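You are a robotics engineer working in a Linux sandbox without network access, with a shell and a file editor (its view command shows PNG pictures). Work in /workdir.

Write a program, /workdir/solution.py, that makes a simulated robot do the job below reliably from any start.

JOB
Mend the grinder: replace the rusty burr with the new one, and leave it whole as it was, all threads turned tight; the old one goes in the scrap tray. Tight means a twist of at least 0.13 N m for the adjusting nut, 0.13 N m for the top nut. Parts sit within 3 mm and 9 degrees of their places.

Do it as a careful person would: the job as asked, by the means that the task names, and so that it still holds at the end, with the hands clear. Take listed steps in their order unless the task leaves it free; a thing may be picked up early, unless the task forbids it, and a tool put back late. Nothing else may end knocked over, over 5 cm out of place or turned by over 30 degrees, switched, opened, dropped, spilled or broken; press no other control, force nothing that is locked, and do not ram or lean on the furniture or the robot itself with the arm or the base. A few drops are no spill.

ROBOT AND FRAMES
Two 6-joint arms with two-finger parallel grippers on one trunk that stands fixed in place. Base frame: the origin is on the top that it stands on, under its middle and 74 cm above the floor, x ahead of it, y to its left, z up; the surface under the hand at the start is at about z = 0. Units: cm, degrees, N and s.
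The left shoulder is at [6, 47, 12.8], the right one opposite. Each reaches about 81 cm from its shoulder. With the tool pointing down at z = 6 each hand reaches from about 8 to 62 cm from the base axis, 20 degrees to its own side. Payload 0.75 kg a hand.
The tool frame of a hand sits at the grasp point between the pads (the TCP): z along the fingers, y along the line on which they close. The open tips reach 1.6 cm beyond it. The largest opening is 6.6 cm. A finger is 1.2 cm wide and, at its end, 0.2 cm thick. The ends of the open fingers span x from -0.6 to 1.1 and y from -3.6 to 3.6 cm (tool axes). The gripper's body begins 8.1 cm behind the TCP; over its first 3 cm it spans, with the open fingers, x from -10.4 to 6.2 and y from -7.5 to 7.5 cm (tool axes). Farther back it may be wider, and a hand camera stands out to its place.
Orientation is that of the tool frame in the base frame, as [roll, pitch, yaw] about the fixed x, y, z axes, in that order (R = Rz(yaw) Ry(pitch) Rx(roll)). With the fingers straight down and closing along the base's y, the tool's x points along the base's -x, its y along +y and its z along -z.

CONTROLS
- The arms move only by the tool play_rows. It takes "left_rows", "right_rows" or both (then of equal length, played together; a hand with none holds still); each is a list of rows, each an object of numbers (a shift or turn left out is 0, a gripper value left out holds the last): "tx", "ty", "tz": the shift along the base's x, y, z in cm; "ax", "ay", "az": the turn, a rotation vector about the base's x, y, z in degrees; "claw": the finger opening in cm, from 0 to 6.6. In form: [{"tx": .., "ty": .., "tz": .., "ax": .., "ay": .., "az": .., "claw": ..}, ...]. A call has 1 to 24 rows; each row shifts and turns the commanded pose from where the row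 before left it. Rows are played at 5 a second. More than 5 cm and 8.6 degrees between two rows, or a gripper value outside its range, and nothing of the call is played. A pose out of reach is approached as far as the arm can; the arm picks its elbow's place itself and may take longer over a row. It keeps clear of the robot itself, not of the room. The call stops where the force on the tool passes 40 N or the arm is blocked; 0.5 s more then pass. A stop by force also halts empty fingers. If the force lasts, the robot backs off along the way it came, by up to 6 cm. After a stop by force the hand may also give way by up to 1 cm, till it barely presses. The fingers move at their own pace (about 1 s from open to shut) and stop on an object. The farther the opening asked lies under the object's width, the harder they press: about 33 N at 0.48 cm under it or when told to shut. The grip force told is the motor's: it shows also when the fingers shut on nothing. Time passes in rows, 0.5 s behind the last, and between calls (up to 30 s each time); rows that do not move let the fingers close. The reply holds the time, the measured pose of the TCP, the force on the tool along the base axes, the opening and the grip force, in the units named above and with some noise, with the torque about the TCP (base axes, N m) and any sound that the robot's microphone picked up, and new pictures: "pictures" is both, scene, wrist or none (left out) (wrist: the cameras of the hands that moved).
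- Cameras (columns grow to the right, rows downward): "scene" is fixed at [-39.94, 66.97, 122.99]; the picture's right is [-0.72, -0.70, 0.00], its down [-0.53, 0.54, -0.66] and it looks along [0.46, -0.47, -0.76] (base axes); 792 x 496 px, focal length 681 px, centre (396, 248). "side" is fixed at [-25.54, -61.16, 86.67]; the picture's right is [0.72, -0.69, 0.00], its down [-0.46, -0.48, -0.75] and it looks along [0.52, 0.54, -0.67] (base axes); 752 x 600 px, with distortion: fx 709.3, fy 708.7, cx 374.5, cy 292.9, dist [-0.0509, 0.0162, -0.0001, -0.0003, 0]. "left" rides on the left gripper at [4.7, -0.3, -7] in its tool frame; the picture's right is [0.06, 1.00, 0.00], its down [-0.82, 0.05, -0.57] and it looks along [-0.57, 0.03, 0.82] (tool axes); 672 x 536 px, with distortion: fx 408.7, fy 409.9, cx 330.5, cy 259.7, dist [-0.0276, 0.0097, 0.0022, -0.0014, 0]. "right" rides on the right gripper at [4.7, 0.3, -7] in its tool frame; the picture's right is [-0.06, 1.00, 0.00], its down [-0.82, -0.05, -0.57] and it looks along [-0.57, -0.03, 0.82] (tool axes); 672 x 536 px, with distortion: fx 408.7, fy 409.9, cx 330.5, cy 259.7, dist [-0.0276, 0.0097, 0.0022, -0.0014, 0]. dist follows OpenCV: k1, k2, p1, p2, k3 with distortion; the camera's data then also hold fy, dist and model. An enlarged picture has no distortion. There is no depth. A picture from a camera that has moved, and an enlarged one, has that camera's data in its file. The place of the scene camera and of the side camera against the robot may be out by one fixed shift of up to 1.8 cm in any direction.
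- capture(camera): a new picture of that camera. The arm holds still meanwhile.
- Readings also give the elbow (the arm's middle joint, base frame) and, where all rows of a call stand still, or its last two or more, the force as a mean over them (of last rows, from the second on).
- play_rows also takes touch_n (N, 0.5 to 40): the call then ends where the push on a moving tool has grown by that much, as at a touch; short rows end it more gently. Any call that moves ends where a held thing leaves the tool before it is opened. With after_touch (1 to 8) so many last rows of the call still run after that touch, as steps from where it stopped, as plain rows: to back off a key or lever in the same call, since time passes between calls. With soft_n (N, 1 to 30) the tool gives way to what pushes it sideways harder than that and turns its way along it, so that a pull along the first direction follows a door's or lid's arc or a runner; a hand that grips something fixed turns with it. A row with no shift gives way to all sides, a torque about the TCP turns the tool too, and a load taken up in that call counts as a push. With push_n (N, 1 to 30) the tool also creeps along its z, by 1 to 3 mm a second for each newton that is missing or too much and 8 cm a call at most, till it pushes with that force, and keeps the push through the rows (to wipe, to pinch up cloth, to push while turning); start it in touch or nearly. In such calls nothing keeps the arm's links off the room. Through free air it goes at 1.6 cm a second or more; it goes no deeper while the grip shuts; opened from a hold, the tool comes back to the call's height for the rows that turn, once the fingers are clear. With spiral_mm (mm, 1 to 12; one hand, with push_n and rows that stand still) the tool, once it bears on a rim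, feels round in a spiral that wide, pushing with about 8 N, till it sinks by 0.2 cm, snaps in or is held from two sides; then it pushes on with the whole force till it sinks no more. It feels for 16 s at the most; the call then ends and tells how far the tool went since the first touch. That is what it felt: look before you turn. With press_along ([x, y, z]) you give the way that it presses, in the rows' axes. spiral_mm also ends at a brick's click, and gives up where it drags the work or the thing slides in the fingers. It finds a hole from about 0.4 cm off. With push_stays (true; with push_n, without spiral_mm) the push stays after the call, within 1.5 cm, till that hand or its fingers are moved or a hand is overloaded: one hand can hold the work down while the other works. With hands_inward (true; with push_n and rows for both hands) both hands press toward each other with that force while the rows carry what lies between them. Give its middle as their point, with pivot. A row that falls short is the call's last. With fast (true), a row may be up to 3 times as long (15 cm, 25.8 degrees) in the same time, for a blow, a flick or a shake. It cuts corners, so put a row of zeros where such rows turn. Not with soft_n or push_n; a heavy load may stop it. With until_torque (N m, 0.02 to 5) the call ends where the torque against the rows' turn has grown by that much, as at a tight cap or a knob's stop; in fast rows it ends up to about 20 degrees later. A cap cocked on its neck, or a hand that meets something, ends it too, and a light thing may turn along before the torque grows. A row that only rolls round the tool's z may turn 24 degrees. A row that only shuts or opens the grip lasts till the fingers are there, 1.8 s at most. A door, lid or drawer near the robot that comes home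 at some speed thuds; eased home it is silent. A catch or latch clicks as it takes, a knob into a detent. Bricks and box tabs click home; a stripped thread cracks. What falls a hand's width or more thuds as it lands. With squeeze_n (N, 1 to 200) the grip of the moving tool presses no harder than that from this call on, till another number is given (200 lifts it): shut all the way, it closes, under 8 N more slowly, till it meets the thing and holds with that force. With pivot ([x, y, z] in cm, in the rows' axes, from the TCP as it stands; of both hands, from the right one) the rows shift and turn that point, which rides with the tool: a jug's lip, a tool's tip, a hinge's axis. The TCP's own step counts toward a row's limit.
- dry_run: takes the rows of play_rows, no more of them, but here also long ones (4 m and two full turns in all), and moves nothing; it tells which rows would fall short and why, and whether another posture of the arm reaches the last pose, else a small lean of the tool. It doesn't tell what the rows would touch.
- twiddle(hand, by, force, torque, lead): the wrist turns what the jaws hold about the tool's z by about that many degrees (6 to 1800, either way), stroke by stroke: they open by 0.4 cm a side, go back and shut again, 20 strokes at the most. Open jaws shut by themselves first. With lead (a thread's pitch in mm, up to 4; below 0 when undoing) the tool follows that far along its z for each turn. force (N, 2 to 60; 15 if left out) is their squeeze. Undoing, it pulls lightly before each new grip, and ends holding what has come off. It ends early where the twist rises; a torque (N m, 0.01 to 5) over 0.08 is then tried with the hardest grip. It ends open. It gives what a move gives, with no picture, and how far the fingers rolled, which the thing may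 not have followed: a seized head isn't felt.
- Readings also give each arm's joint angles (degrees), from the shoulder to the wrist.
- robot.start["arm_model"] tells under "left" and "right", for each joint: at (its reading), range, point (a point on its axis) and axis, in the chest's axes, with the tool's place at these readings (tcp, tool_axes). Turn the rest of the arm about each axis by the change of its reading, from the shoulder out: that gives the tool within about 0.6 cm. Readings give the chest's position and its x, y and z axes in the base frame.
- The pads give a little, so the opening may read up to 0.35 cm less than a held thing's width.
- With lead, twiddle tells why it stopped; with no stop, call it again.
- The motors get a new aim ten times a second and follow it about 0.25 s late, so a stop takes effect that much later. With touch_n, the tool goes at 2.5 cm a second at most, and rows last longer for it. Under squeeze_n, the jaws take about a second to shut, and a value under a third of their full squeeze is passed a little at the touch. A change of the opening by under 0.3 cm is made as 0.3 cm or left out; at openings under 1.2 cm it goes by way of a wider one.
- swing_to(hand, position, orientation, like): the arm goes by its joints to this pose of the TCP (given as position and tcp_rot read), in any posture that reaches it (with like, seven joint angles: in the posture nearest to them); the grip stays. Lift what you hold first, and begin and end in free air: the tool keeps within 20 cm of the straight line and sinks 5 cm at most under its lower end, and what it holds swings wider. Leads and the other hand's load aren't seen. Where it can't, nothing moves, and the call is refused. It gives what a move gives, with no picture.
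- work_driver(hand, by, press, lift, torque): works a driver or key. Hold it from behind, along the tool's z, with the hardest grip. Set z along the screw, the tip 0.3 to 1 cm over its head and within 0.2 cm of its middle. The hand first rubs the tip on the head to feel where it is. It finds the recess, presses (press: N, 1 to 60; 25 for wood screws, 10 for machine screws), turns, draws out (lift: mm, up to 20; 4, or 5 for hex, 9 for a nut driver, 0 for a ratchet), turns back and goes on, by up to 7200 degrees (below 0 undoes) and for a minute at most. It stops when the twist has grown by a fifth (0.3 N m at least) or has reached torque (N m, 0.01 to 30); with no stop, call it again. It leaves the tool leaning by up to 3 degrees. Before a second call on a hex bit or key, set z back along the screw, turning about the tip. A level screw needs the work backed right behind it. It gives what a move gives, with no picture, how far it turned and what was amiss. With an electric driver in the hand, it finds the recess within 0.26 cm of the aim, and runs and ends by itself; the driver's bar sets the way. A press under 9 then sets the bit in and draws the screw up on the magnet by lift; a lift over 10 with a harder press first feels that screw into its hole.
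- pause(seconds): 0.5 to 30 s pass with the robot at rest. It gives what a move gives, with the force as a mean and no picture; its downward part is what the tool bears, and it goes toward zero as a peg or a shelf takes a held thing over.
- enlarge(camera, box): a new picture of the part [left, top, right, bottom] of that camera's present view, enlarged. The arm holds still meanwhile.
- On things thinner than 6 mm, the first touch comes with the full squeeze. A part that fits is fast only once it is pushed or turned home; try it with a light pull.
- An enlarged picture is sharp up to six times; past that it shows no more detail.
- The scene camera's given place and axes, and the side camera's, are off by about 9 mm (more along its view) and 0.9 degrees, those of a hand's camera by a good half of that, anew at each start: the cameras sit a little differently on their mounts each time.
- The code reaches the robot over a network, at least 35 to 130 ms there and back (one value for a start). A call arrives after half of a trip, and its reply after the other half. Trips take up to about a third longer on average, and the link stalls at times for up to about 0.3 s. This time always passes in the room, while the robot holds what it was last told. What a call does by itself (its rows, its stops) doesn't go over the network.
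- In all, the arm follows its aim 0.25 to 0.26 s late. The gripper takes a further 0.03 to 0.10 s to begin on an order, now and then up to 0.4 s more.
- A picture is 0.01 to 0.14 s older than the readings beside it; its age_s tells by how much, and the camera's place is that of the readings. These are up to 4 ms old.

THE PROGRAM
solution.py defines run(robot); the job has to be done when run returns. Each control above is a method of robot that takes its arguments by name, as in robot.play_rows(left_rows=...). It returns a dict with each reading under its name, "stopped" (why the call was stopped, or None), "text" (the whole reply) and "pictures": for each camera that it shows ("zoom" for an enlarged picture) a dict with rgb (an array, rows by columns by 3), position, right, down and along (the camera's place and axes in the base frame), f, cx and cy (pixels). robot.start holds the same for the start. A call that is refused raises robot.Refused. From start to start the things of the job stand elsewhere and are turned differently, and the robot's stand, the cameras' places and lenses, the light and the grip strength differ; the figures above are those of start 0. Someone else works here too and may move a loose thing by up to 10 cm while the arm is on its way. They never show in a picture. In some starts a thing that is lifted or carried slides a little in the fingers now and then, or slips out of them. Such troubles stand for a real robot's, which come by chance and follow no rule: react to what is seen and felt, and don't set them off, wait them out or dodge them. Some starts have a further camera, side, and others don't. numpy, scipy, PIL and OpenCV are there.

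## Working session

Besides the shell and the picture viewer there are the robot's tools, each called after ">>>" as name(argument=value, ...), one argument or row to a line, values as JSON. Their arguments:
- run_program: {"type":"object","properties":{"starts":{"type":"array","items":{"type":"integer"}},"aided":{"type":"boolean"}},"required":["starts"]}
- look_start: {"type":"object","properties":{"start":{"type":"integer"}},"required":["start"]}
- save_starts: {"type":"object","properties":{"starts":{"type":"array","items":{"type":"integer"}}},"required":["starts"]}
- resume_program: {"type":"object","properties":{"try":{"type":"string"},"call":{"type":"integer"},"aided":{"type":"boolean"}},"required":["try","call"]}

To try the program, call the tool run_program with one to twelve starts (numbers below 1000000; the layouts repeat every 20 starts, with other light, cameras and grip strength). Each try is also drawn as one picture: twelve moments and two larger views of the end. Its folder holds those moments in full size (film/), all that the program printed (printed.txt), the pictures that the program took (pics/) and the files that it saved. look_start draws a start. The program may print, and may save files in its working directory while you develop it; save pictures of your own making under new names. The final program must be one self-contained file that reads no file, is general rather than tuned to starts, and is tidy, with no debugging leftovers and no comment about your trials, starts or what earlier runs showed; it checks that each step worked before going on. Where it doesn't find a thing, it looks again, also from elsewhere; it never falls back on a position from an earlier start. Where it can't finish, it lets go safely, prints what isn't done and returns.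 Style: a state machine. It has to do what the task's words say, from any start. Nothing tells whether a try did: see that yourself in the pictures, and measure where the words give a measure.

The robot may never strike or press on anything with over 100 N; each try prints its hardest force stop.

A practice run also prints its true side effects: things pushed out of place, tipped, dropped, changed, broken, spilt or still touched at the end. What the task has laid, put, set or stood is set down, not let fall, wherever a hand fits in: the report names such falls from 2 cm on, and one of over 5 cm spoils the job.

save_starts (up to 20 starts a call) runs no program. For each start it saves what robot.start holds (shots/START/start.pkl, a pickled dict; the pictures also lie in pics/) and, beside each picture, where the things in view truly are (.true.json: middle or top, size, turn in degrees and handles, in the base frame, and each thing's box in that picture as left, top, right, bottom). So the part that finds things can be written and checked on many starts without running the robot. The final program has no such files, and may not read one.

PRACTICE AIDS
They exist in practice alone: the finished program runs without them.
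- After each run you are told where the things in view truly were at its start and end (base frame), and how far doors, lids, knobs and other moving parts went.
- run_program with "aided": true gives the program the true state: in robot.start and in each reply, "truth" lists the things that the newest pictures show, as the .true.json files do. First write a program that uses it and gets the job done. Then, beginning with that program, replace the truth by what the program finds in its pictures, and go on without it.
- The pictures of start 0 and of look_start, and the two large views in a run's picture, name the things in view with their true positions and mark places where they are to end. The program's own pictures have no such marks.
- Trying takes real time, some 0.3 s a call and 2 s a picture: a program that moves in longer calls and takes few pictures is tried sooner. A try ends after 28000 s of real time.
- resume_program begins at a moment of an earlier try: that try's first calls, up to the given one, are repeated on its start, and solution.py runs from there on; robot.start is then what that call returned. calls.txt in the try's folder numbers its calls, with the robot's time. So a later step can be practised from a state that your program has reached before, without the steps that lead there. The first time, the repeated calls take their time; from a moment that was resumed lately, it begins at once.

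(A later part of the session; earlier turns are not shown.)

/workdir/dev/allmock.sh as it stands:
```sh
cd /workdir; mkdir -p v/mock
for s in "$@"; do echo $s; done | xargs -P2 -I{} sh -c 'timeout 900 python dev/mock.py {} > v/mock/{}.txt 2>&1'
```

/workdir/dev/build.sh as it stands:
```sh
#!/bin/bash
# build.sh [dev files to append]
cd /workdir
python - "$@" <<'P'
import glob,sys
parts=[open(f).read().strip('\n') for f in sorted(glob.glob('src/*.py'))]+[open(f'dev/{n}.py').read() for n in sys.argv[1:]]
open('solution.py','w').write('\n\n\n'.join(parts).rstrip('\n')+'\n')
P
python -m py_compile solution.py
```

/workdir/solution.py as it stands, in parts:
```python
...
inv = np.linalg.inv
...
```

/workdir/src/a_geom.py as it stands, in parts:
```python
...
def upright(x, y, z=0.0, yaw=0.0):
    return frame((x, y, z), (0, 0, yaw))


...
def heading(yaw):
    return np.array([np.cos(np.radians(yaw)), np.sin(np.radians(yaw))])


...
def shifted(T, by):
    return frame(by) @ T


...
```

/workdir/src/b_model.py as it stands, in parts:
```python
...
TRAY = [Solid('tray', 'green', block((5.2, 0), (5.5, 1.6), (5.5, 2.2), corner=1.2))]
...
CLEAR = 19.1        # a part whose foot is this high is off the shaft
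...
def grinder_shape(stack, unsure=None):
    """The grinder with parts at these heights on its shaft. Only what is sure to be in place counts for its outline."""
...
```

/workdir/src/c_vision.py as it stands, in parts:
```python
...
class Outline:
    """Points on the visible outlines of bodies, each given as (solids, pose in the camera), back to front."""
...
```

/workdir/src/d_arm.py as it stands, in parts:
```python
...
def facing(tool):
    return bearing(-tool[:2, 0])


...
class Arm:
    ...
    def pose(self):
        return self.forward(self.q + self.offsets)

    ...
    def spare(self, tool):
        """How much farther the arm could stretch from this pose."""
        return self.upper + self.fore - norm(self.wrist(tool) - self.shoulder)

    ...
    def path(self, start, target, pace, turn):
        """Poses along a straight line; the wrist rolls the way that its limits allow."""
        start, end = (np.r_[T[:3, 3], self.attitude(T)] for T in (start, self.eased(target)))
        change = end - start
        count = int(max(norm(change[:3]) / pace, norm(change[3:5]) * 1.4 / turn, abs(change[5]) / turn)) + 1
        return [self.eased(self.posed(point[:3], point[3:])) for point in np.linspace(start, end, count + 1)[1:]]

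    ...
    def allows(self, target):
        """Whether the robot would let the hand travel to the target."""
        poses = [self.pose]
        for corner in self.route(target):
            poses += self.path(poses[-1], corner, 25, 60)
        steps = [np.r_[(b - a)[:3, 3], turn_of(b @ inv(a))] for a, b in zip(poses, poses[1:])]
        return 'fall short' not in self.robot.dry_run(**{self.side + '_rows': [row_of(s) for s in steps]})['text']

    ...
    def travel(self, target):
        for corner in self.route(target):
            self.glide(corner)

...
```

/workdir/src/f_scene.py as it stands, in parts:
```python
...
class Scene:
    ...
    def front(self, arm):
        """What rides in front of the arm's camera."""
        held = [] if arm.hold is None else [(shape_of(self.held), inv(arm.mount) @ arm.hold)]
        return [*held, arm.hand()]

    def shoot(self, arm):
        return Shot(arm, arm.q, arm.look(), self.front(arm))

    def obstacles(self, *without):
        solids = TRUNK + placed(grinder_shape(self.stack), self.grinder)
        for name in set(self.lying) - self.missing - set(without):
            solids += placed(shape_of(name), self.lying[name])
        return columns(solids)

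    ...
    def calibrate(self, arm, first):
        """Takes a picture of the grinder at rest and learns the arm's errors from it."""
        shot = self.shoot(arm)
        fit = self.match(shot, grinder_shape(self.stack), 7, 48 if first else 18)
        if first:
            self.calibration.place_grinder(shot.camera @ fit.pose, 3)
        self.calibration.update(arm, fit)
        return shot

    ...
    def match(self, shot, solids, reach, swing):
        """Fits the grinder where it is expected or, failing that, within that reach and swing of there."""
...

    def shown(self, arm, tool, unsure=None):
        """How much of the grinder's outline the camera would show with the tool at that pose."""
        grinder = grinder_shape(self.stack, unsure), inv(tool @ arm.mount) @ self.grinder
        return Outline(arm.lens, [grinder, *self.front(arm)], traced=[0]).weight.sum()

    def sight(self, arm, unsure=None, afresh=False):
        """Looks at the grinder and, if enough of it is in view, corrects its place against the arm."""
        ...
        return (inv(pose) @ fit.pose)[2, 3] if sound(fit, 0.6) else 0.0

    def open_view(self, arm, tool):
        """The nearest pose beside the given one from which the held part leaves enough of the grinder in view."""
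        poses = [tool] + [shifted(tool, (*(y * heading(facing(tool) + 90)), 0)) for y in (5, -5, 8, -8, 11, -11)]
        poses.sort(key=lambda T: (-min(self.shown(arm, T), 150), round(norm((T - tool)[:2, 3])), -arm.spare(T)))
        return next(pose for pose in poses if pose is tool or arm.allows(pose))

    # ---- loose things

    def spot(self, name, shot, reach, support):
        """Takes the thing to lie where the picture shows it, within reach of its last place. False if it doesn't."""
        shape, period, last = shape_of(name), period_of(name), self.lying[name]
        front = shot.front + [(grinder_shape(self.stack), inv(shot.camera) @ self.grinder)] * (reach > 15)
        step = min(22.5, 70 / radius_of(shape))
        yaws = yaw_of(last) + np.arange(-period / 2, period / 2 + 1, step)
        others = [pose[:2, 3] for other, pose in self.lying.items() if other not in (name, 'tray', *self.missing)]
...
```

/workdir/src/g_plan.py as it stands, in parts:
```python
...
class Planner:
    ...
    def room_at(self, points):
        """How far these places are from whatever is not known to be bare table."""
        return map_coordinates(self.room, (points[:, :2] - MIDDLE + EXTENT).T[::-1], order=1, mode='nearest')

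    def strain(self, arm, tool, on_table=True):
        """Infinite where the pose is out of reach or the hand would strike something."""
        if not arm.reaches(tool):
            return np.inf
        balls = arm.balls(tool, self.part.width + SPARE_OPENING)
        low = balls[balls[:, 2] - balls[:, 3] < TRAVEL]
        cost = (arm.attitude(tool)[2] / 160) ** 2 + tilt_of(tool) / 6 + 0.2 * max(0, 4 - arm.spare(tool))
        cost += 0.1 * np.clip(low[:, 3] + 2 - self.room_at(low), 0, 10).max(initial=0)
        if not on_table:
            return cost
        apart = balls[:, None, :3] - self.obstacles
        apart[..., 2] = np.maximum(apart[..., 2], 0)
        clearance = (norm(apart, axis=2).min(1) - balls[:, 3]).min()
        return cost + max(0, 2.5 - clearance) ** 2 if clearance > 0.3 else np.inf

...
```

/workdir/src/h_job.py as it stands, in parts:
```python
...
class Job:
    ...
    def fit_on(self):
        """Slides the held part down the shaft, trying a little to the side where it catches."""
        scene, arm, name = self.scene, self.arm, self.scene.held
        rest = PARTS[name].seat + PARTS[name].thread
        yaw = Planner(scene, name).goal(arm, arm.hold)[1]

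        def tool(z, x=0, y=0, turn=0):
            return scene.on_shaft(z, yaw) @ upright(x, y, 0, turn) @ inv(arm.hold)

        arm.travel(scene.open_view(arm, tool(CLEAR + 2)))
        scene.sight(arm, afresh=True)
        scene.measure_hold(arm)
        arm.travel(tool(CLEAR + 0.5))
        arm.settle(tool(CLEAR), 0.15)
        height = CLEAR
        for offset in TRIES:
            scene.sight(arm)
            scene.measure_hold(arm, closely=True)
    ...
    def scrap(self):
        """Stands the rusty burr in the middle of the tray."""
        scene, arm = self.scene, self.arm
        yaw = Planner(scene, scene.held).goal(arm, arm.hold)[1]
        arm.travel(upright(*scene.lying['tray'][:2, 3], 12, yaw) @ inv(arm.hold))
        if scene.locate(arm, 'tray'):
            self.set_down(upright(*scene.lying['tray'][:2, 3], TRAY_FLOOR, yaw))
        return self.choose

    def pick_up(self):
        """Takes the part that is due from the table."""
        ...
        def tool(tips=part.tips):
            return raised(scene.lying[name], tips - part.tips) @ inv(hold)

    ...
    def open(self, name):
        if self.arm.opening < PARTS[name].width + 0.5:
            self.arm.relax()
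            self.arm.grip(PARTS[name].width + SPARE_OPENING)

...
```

View /workdir/v/a.jpg

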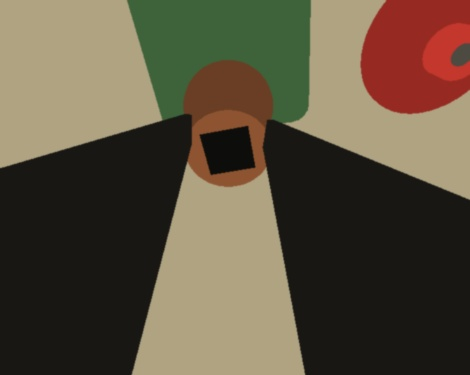

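```bash
cd /workdir && cat > dev/sub.py <<'E'
def sub(f,a,b):
    f='/workdir/src/'+f if '/' not in f else f
    s=open(f).read(); assert s.count(a)==1,(f,a,s.count(a)); open(f,'w').write(s.replace(a,b))
E
python - <<'E'
import sys; sys.path.insert(0,'dev')
from sub import sub
f='f_scene.py'
sub(f,'''    def shown(self, arm, tool, unsure=None):
        """How much of the grinder's outline the camera would show with the tool at that pose."""
        grinder = grinder_shape(self.stack, unsure), inv(tool @ arm.mount) @ self.grinder
        return Outline(arm.lens, [grinder, *self.front(arm)], traced=[0]).weight.sum()

''','')
sub(f,'''        shot = self.shoot(arm)
        if self.shown(arm, arm.pose, unsure) > 80:
            fit = self.match(shot, grinder_shape(self.stack, unsure), *((12, 36) if afresh else (3, 12)))
''','''        shot, solids = self.shoot(arm), grinder_shape(self.stack, unsure)
        if self.shown(arm, arm.pose, solids, self.grinder) > 80:
            fit = self.match(shot, solids, *((12, 36) if afresh else (3, 12)))
''')
s=open('src/'+f).read(); i=s.index('    def open_view'); j=s.index('    # ---- loose things')
s=s[:i]+s[j:]
s=s.replace('''    def obstacles(self''','''    def shown(self, arm, tool, solids, pose):
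        """How much of that body's outline the camera would show with the tool there."""
        return Outline(arm.lens, [(solids, inv(tool @ arm.mount) @ pose), *self.front(arm)], traced=[0]).weight.sum()

    def open_view(self, arm, tool, solids, pose):
        """The nearest tool pose beside the given one from which the held part leaves enough of that body in view."""
        ahead, left = heading(facing(tool)), heading(facing(tool) + 90)
        tools = [tool] + [shifted(tool, (*(y * left - 2 * ahead), 0)) for y in (5, -5, 8, -8, 11, -11)]
        shown = [self.shown(arm, T, solids, pose) for T in tools]
        enough = min(150, 0.85 * max(shown))
        order = sorted(range(len(tools)), key=lambda k: (-min(shown[k], enough), (k + 1) // 2, -arm.spare(tools[k])))
        return next(tools[k] for k in order if k == 0 or arm.allows(tools[k]))

    def obstacles(self''')
open('src/'+f,'w').write(s)
f='h_job.py'
sub(f,'scene.open_view(arm, tool(CLEAR + 2))','scene.open_view(arm, tool(CLEAR + 2), grinder_shape(scene.stack), scene.grinder)')
sub(f,'''        arm.travel(upright(*scene.lying['tray'][:2, 3], 12, yaw) @ inv(arm.hold))
''','''        above = upright(*scene.lying['tray'][:2, 3], CLEAR + 2, yaw) @ inv(arm.hold)
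        arm.travel(scene.open_view(arm, above, TRAY, scene.lying['tray']))
''')
sub('g_plan.py','cost += 0.1 * np.clip(low[:, 3] + 2 - self.room_at(low), 0, 10).max(initial=0)','cost += 0.5 * np.clip(low[:, 3] + 2 - self.room_at(low), 0, 10).max(initial=0)')
E
(bash dev/allmock.sh 0 7 14 17 1 2 5 6 9 10 11 12 15 18 19 > /dev/null 2>&1 &) ; sleep 280; cat > dev/ms.sh <<'E'
cd /workdir; for s in "$@"; do echo "$s: $(grep -h "^park\|^pick_up.* burr\|^scrap" v/mock/$s.txt | sed -E 's/^(..)[a-z_]* +(.)[a-z]* +(...)[a-z ]*t=.*\[ *(-?[0-9]+)[.0-9]* +(-?[0-9]+).*tilt (.*)/\1\2:\3(\4,\5)\6/' | head -12 | tr '\n' ' ')"; grep -h "Trouble\|!!\|Error\|Not done" v/mock/$s.txt | head -3 | cut -c1-100; grep -c END v/mock/$s.txt | grep 0; done
E
bash dev/ms.sh 0 7 14 17
```

```text
0: pal:top(2,17)0 pal:cra(10,23)0 pal:col(2,25)0 pal:adj(16,31)0 pal:cov(30,-3)0 pal:rus(30,5)0 pir:rus(30,5)1 scr:rus(15,-13)0 pil:bur(11,-3)0 
   !! leaflet 0 [30.27  5.64  5.75] t=481
   !! leaflet 1 [30.27  5.64  6.55] t=491
7: pal:top(8,13)0 pal:cra(22,17)0 pal:col(28,25)0 pal:adj(1,21)0 pal:cov(13,23)0 pal:rus(33,-2)0 pir:rus(33,-2)0 scr:rus(29,-19)0 pir:bur(17,-19)0 
14: pal:top(4,13)0 pal:cra(28,32)0 pal:col(8,23)0 pal:adj(16,29)0 pal:cov(36,0)0 scl:rus(22,-4)0 pil:bur(8,-1)12 
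17: pal:top(30,23)0 pal:cra(34,32)0 pal:col(4,19)0 pal:adj(22,31)0 pal:cov(36,2)0 pal:rus(14,-2)0 pir:rus(14,-2)0 scr:rus(29,-20)0 pil:bur(10,-11)4 
0
```

```bash
cd /workdir && pgrep -fa mock.py | head -3; bash dev/ms.sh 17 1 2 5 6 9 10 11 12 15 18 19 2>&1 | cut -c1-220; dev/build.sh rec trace && wc -l solution.py
```

```text
17: pal:top(30,23)0 pal:cra(34,32)0 pal:col(4,19)0 pal:adj(22,31)0 pal:cov(36,2)0 pal:rus(14,-2)0 pir:rus(14,-2)0 scr:rus(29,-20)0 pil:bur(10,-11)4 
1: pal:top(12,13)0 pal:cra(32,27)0 pal:col(2,13)0 pal:adj(20,23)0 pal:cov(18,-4)0 pal:rus(12,5)0 pir:rus(12,5)0 scr:rus(34,-20)0 pil:bur(33,-6)8 
2: pal:top(16,15)0 pal:cra(32,25)0 pal:col(6,13)0 pal:adj(38,36)0 pal:cov(20,29)0 pal:rus(12,5)0 pir:rus(12,5)0 scr:rus(33,-12)0 pil:bur(20,-1)0 
5: pal:top(30,26)0 pal:cra(6,13)0 pal:col(34,36)0 pal:adj(20,29)0 pal:cov(8,25)0 pal:rus(14,-2)0 pir:rus(14,-2)0 scr:rus(27,-11)0 pil:bur(17,-12)8 
6: pal:top(28,21)0 pal:cra(10,17)0 pal:col(34,29)0 pal:adj(18,23)0 pal:cov(2,23)0 pal:rus(12,-6)0 pir:rus(12,-6)0 scr:rus(31,-12)0 pir:bur(19,-29)0 par:bur(12,-5)0 pil:bur(12,-5)0 
9: pal:top(2,13)0 pal:cra(22,33)0 pal:col(4,23)0 pal:adj(14,-0)0 pal:cov(26,1)0 pal:rus(10,-10)0 pir:rus(10,-10)0 scr:rus(24,-20)0 pil:bur(30,-7)8 
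10: pal:top(18,15)0 pal:cra(32,26)0 pal:col(8,13)0 pal:adj(22,26)0 pal:cov(36,36)0 pal:rus(14,0)0 pir:rus(14,-0)0 scr:rus(22,-22)0 pil:bur(21,-11)8 
11: pal:top(10,13)0 pal:cra(32,25)0 pal:col(22,25)0 pal:adj(38,34)0 pal:cov(4,23)0 pal:rus(20,-6)0 pir:rus(20,-6)0 scr:rus(30,-20)0 pil:bur(9,-7)0 
12: pal:top(30,24)0 pal:cra(2,21)0 pal:col(32,34)0 pal:adj(20,29)0 pal:cov(10,27)0 pal:rus(30,-0)0 pir:rus(30,-0)0 scr:rus(27,-11)0 pil:bur(15,-5)0 
15: pal:top(12,13)0 pal:cra(34,30)0 pal:col(2,13)0 pal:adj(18,23)0 pal:cov(16,-0)0 pal:rus(26,-4)0 pir:rus(26,-4)0 scr:rus(36,-12)0 pir:bur(22,-15)0 par:bur(26,-4)0 pil:bur(26,-4)0 
18: pal:top(18,15)0 pal:cra(27,21)0 pal:col(7,14)0 pal:adj(33,32)0 pal:cov(15,30)0 pal:rus(13,2)0 pir:rus(13,1)0 scr:rus(23,-13)0 pil:bur(9,-9)0 
19: pal:top(24,19)0 pal:cra(4,13)0 pal:col(30,27)0 pal:adj(12,21)0 pal:cov(36,3)0 pal:rus(10,-10)0 pir:rus(10,-10)0 scr:rus(30,-20)0 pil:bur(25,-10)8 
1669 solution.py
```

>>> run_program(
  starts=[3,13,2,10],
  aided=true,
)

```text
start 3: the program ran to its end; ended at 1579 s after 1352 calls; force stops 0; side effects: none; picture: runs/022_start3/film.png
truly, at the start (base frame, cm): grinder middle [27.2, 11.2, 9.3], turned -105.0 degrees; burr middle [12.9, -10.0, 1.8], turned -121.0 degrees; hopper cover middle [27.5, 11.1, 12.2], turned -105.0 degrees; locking collar middle [27.5, 11.1, 15.5], turned -105.0 degrees; grinder crank middle [26.4, 7.0, 17.9], turned -105.0 degrees; adjusting nut middle [27.5, 11.1, 14.6], turned -105.0 degrees; top nut middle [27.5, 11.1, 18.4], turned -105.0 degrees; boxmill scrap top [30.6, -9.0, 0.4], turned -120.0 degrees; leaflet middle [53.7, 23.5, 13.3], turned -108.0 degrees; scrap tray middle [30.6, -9.0, 1.1], turned -120.0 degrees
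truly, at the end (base frame, cm): grinder middle [26.2, 9.1, 9.3], turned -90.0 degrees; burr middle [26.4, 9.1, 10.0], turned -90.0 degrees; hopper cover middle [26.5, 9.1, 12.2], turned -90.0 degrees; locking collar middle [26.5, 9.1, 15.5], turned -91.0 degrees; grinder crank middle [26.2, 4.9, 17.9], turned -94.0 degrees; adjusting nut middle [26.4, 9.1, 14.5], turned -101.0 degrees; top nut middle [26.4, 9.1, 18.4], turned -54.0 degrees; rusty burr middle [30.6, -9.3, 2.2], turned 179.0 degrees; boxmill scrap top [30.6, -9.0, 0.4], turned -120.0 degrees; leaflet middle [53.7, 23.5, 13.3], turned -108.0 degrees
Trouble: the left arm did not get through (stopped in row 7 (left hand): the held thing left the tool; the commanded pose is now the measured one).
Trouble: the fingers do not get round the collar.
Trouble: the crank is not to be seen on the shaft.
Trouble: the grinder is not where it was.
The grinder is whole with its new burr, both nuts are tight, and the rusty burr is in the tray.

start 13: the program ran to its end; ended at 771 s after 555 calls; force stops 0; side effects: none; picture: runs/022_start13/film.png
truly, at the start (base frame, cm): grinder middle [13.7, -11.7, 9.3], turned -82.0 degrees; burr middle [39.1, -13.9, 1.8], turned 168.0 degrees; hopper cover middle [14.0, -11.7, 12.2], turned -82.0 degrees; locking collar middle [14.0, -11.7, 15.5], turned -82.0 degrees; grinder crank middle [14.6, -15.9, 17.9], turned -82.0 degrees; adjusting nut middle [14.0, -11.7, 14.6], turned -82.0 degrees; top nut middle [14.0, -11.7, 18.4], turned -82.0 degrees; boxmill scrap top [29.1, -27.0, 0.4], turned -88.0 degrees; scrap tray middle [29.1, -27.0, 1.1], turned -88.0 degrees; leaflet middle [51.7, 21.3, 13.3], turned -78.0 degrees
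truly, at the end (base frame, cm): grinder middle [13.7, -11.9, 9.3], turned -84.0 degrees; burr middle [39.1, -13.9, 1.8], turned 168.0 degrees; hopper cover middle [13.9, -11.9, 12.2], turned -84.0 degrees; locking collar middle [14.1, 3.8, 0.5], turned -90.0 degrees; grinder crank middle [31.2, -1.1, 2.0], turned 44.0 degrees; adjusting nut middle [24.1, 5.7, 0.6], turned -112.0 degrees; top nut middle [1.8, -24.0, 1.0], turned 74.0 degrees; boxmill scrap top [29.1, -27.0, 0.4], turned -88.0 degrees; scrap tray middle [29.1, -27.0, 1.1], turned -88.0 degrees; leaflet middle [51.7, 21.3, 13.3], turned -78.0 degrees
Trouble: the right arm did not get through (stopped in row 1 (right hand): the held thing left the tool; the commanded pose is now the measured one).
Trouble: the grinder is not where it was.
Trouble: the grinder is not where it was.
Trouble: the grinder is not where it was.
Trouble: the grinder is not where it was.
Trouble: the grinder is not where it was.
Trouble: the grinder is not where it was.
Trouble: the grinder is not where it was.
Trouble: the grinder is not where it was.
Trouble: the grinder is not where it was.
Trouble: the grinder is not where it was.
Trouble: the grinder is not where it was.
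Trouble: the grinder is not where it was.
Trouble: the grinder is not where it was.
Trouble: the grinder is not where it was.
Trouble: the grinder is not where it was.
Trouble: the grinder is not where it was.
Trouble: the grinder is not where it was.
Trouble: the grinder is not where it was.
Trouble: the grinder is not where it was.
Trouble: the grinder is not where it was.
Not done: the burr is not on the grinder; the cover is not on the grinder; the adjusting nut is not on the grinder; the collar is not on the grinder; the crank is not on the grinder; the top nut is not on the grinder; the adjusting nut is not tight; the top nut is not tight; the rusty burr is not seen in the tray.

start 2: the program ran to its end; ended at 1465 s after 1314 calls; force stops 0; side effects: none; picture: runs/022_start2/film.png
truly, at the start (base frame, cm): grinder middle [30.6, 10.3, 9.3], turned -103.0 degrees; burr middle [20.3, -1.6, 1.8], turned -170.0 degrees; hopper cover middle [30.9, 10.2, 12.2], turned -103.0 degrees; locking collar middle [30.9, 10.2, 15.5], turned -103.0 degrees; grinder crank middle [30.0, 6.1, 17.9], turned -103.0 degrees; adjusting nut middle [30.9, 10.2, 14.6], turned -103.0 degrees; top nut middle [30.9, 10.2, 18.4], turned -103.0 degrees; boxmill scrap top [33.5, -12.2, 0.4], turned -135.0 degrees; leaflet middle [58.4, 19.9, 13.3], turned -96.0 degrees; scrap tray middle [33.5, -12.2, 1.1], turned -135.0 degrees
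truly, at the end (base frame, cm): grinder middle [29.3, 11.9, 9.3], turned -115.0 degrees; burr middle [29.5, 11.8, 10.0], turned -116.0 degrees; hopper cover middle [29.6, 11.8, 12.2], turned -116.0 degrees; locking collar middle [29.6, 11.7, 15.5], turned -117.0 degrees; grinder crank middle [27.6, 8.0, 17.9], turned -118.0 degrees; adjusting nut middle [29.6, 11.8, 14.6], turned -129.0 degrees; top nut middle [29.6, 11.8, 18.4], turned -55.0 degrees; rusty burr middle [33.5, -12.2, 2.2], turned 179.0 degrees; boxmill scrap top [33.5, -12.2, 0.4], turned -135.0 degrees; scrap tray middle [33.5, -12.2, 1.1], turned -135.0 degrees
Trouble: the left arm did not get through (stopped in row 2 (left hand): the held thing left the tool; the commanded pose is now the measured one).
The grinder is whole with its new burr, both nuts are tight, and the rusty burr is in the tray.

start 10: the program ran to its end; ended at 1324 s after 1267 calls; force stops 0; side effects: none; picture: runs/022_start10/film.png
truly, at the start (base frame, cm): grinder middle [30.7, 4.9, 9.3], turned -107.0 degrees; burr middle [21.2, -11.2, 1.8], turned 105.0 degrees; hopper cover middle [31.0, 4.9, 12.2], turned -107.0 degrees; locking collar middle [31.0, 4.9, 15.5], turned -107.0 degrees; grinder crank middle [29.8, 0.8, 17.9], turned -107.0 degrees; adjusting nut middle [31.0, 4.9, 14.6], turned -107.0 degrees; top nut middle [31.0, 4.9, 18.4], turned -107.0 degrees; boxmill scrap top [22.3, -23.0, 0.4], turned 65.0 degrees; scrap tray middle [22.3, -23.0, 1.1], turned 65.0 degrees; leaflet middle [56.5, 29.7, 13.3], turned -85.0 degrees
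truly, at the end (base frame, cm): grinder middle [30.7, 4.9, 9.3], turned -107.0 degrees; burr middle [31.0, 4.8, 10.0], turned 163.0 degrees; hopper cover middle [30.9, 4.9, 12.2], turned -106.0 degrees; locking collar middle [31.0, 4.9, 15.5], turned -107.0 degrees; grinder crank middle [29.6, 0.9, 17.9], turned -109.0 degrees; adjusting nut middle [31.0, 4.9, 14.6], turned -125.0 degrees; top nut middle [31.0, 4.9, 18.4], turned -51.0 degrees; rusty burr middle [23.0, -22.8, 2.2], turned -150.0 degrees; boxmill scrap top [22.3, -23.0, 0.4], turned 65.0 degrees; scrap tray middle [22.3, -23.0, 1.1], turned 65.0 degrees; leaflet middle [56.5, 29.7, 13.3], turned -85.0 degrees
Trouble: the left arm did not get through (stopped in row 6 (left hand): the torque grew by the amount asked; the commanded pose is now the measured one).
The grinder is whole with its new burr, both nuts are tight, and the rusty burr is in the tray.
```

```bash
cd /workdir
cp solution.py dev/sol_022.py; cut -c1-170 runs/022_start10/log.txt | sed -n '1,75p'
```

```text
   0    0 == survey top nut
   6   10   mount 1.00/216
  12   20   mount 1.00/224
  15   20   allows True [26.19 -4.56 29.  ] 
  17   27   cal right [ 0.23  0.    0.24 -2.09  1.11 -0.39] [ 30.36   4.83 -13.53] 0.20/293 0.84/300
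  18   27   allows True [24.89  1.04 26.  ] 
  20   30   cal right [ 0.29  0.46 -0.52 -2.15  1.35  2.28] [ 30.89   4.83 -16.25] 0.84/345 0.84/345
  21   30   allows False [31.34 -2.02 26.  ] 
  24   24   allows True [26.83 11.72 29.  ] 
  26   39   cal left [-0.04 -0.12  0.1   0.37  0.9  -1.12] [ 30.77   4.89 -16.09] 0.93/298 0.93/298
  27   39   allows True [34.07  8.69 26.  ] 
  29   42   cal left [-0.14  0.09 -0.17  0.21  1.11 -1.52] [ 30.82   4.9  -16.27] 0.93/325 0.93/325
  30   42   allows True [25.98  3.91 26.  ] 
  32   47   cal left [-0.17  0.14 -0.19  0.24  1.14 -1.59] [ 30.82   4.89 -16.27] 0.85/341 0.85/341
  32   47   spot tray r36 False [20.  0.  0.] y0 t0.0 d[0. 0. 0. 0.] T[[22.3, -23.0] z0 y65.0 tNone] -
  32   47   spot tray r36 False [20.  0.  0.] y0 t0.0 d[0. 0. 0. 0.] T[[22.3, -23.0] z0 y65.0 tNone] -
  32   47   spot tray r36 False [20.  0.  0.] y0 t0.0 d[0. 0. 0. 0.] T[[22.3, -23.0] z0 y65.0 tNone] -
  32   47   spot tray r36 False [20.  0.  0.] y0 t0.0 d[0. 0. 0. 0.] T[[22.3, -23.0] z0 y65.0 tNone] -
  32   47   spot tray r36 False [20.  0.  0.] y0 t0.0 d[0. 0. 0. 0.] T[[22.3, -23.0] z0 y65.0 tNone] -
  32   47   spot tray r36 False [20.  0.  0.] y0 t0.0 d[0. 0. 0. 0.] T[[22.3, -23.0] z0 y65.0 tNone] -
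  32   47   spot tray r36 False [20.  0.  0.] y0 t0.0 d[0. 0. 0. 0.] T[[22.3, -23.0] z0 y65.0 tNone] -
  32   47   spot tray r36 False [20.  0.  0.] y0 t0.0 d[0. 0. 0. 0.] T[[22.3, -23.0] z0 y65.0 tNone] -
  32   47   spot tray r36 False [20.  0.  0.] y0 t0.0 d[0. 0. 0. 0.] T[[22.3, -23.0] z0 y65.0 tNone] -
  32   47   spot tray r36 True [ 22.6  -22.65  -0.68] y-25 t0.0 d[  2.6  -22.65  -0.68 -24.88] T[[22.3, -23.0] z0 y65.0 tNone] 0.97/98
  32   47   spot burr r36 False [20.  0.  0.] y0 t0.0 d[0. 0. 0. 0.] T[[21.2, -11.2] z0.0 y105.0 t0] 0.47/27
  32   47   spot burr r36 False [20.  0.  0.] y0 t0.0 d[0. 0. 0. 0.] T[[21.2, -11.2] z0.0 y105.0 t0] 0.57/27
  32   47   spot burr r36 False [20.  0.  0.] y0 t0.0 d[0. 0. 0. 0.] T[[21.2, -11.2] z0.0 y105.0 t0] 0.54/53
  32   47   spot burr r36 False [20.  0.  0.] y0 t0.0 d[0. 0. 0. 0.] T[[21.2, -11.2] z0.0 y105.0 t0] 0.52/20
  32   47   spot burr r36 False [20.  0.  0.] y0 t0.0 d[0. 0. 0. 0.] T[[21.2, -11.2] z0.0 y105.0 t0] 0.51/31
  32   47   spot burr r36 False [20.  0.  0.] y0 t0.0 d[0. 0. 0. 0.] T[[21.2, -11.2] z0.0 y105.0 t0] 0.58/24
  32   47   spot burr r36 True [ 21.32 -11.21  -0.05] y21 t0.0 d[  1.32 -11.21  -0.05  20.56] T[[21.2, -11.2] z0.0 y105.0 t0] 1.00/25
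  32   47 -- survey left  grinder [ 30.82   4.89 253.73] T[[30.7, 4.9] z0.0 y-107.0 t0] 
  32   47 == unscrew top nut
  36   82   sight d[ 0.02 -0.02 -0.03 -0.    0.04 -0.06] 0.95/291 0.95/291
  37   83   settle n0 miss [0.04 0.01 0.17] 
  41   86   creep True to 18.51 miss [0.02 0.01 0.2 ] Fz 3 2 2 3 Fxy [ 4.3 -7.5] 
  42   86   sight d[-0.01 -0.01  0.01  0.06  0.01 -0.04] 0.94/341 0.94/341
  42   86   gauge top nut True 17.46 T[[31.0, 4.9] z17.4 y-107.0 t0] 0.64/72 0.65/71
  43   88   settle n1 miss [0.05 0.03 0.2 ] 
  45   90   sight d[-0.01  0.04 -0.01  0.08  0.07  0.07] 0.93/291 0.93/291
  45   90   gauge top nut True 17.50 T[[31.0, 4.9] z17.4 y-107.0 t0] 0.76/71
  49   94   settle n4 miss [0.05 0.1  0.21] 
  50   95   close w2.40 g26 F[ 0.3 -1.5 -0.2] roll -160 
  55  104   sight d[-0.   -0.02  0.01  0.04 -0.   -0.05] 0.93/304 0.93/304
  55  104   gauge top nut True 17.53 T[[31.0, 4.9] z17.5 y-156.0 t0] 0.75/80
  62  110   settle n7 miss [0.03 0.07 0.14] 
  63  111   close w2.40 g26 F[-1.2  0.8 -0.1] roll -160 
  68  120   sight d[-0.01 -0.   -0.02  0.01  0.03  0.02] 0.90/300 0.90/300
  68  120   gauge top nut True 17.61 T[[31.0, 4.9] z17.6 y164.0 t0] 0.80/74
  68  120   settle n0 miss [0.06 0.07 0.39] 
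  69  121   close w2.41 g26 F[ 0.3 -0.3  1.7] roll -160 
  74  130   sight d[ 0.02  0.01  0.02  0.04 -0.04 -0.07] 0.90/302 0.90/302
  74  130   gauge top nut True 17.72 T[[31.0, 4.9] z17.7 y123.0 t0] 0.82/73
  75  131   settle n1 miss [0.03 0.04 0.5 ] 
  76  132   close w2.35 g26 F[-3.3  4.8  0.7] roll -159 
  81  141   sight d[ 0.01 -0.04  0.01 -0.01 -0.01  0.  ] 0.88/297 0.88/297
  81  141   gauge top nut True 17.79 T[[31.0, 4.9] z17.7 y83.0 t0] 0.84/76
  87  146   settle n6 miss [0.08 0.07 0.55] 
  88  148   close w2.41 g26 F[-3.6  5.6 -0.5] roll -160 
  93  157   sight d[-0.03  0.05  0.01  0.03  0.    0.12] 0.88/298 0.88/298
  93  157   gauge top nut True 17.88 T[[31.0, 4.9] z17.8 y44.0 t0] 0.84/77
 100  163   settle n7 miss [0.08 0.05 0.24] 
 101  164   close w2.40 g26 F[ 5.2 -7.4  2.2] roll -160 
 106  173   sight d[-0.01 -0.02 -0.01 -0.01  0.01 -0.08] 0.86/293 0.86/293
 106  173   gauge top nut True 17.96 T[[31.0, 4.9] z17.9 y2.0 t0] 0.82/78
 108  174   settle n2 miss [0.05 0.1  0.34] 
 109  176   close w2.35 g26 F[-1.6  2.1  0.2] roll -160 
 113  183 -- unscrew left  grinder [ 30.85   4.94 253.56] T[[30.7, 4.9] z0.0 y-106.0 t0] 
 113  183 == lift_off top nut
 116  185   sight d[ 0.03 -0.02 -0.01 -0.01 -0.02  0.04] 0.90/343 0.90/343
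 116  185   gauge top nut True 18.06 T[[31.0, 4.8] z18.0 y-38.0 t0] 0.80/84
 117  186   settle n1 miss [0.07 0.02 0.73] 
 118  187   close w2.41 g26 F[-2.3  4.6 -0.6] roll 0 
 120  189   creep True to 18.78 miss [0.04 0.08 0.01] Fz -3 -3 Fxy [-2.7  5.5] 
 121  189   rise 0.01 T[[30.7, 4.9] z0.0 y-106.0 t0] T[[31.0, 4.9] z18.7 y-38.0 t0] 0.91/312
```

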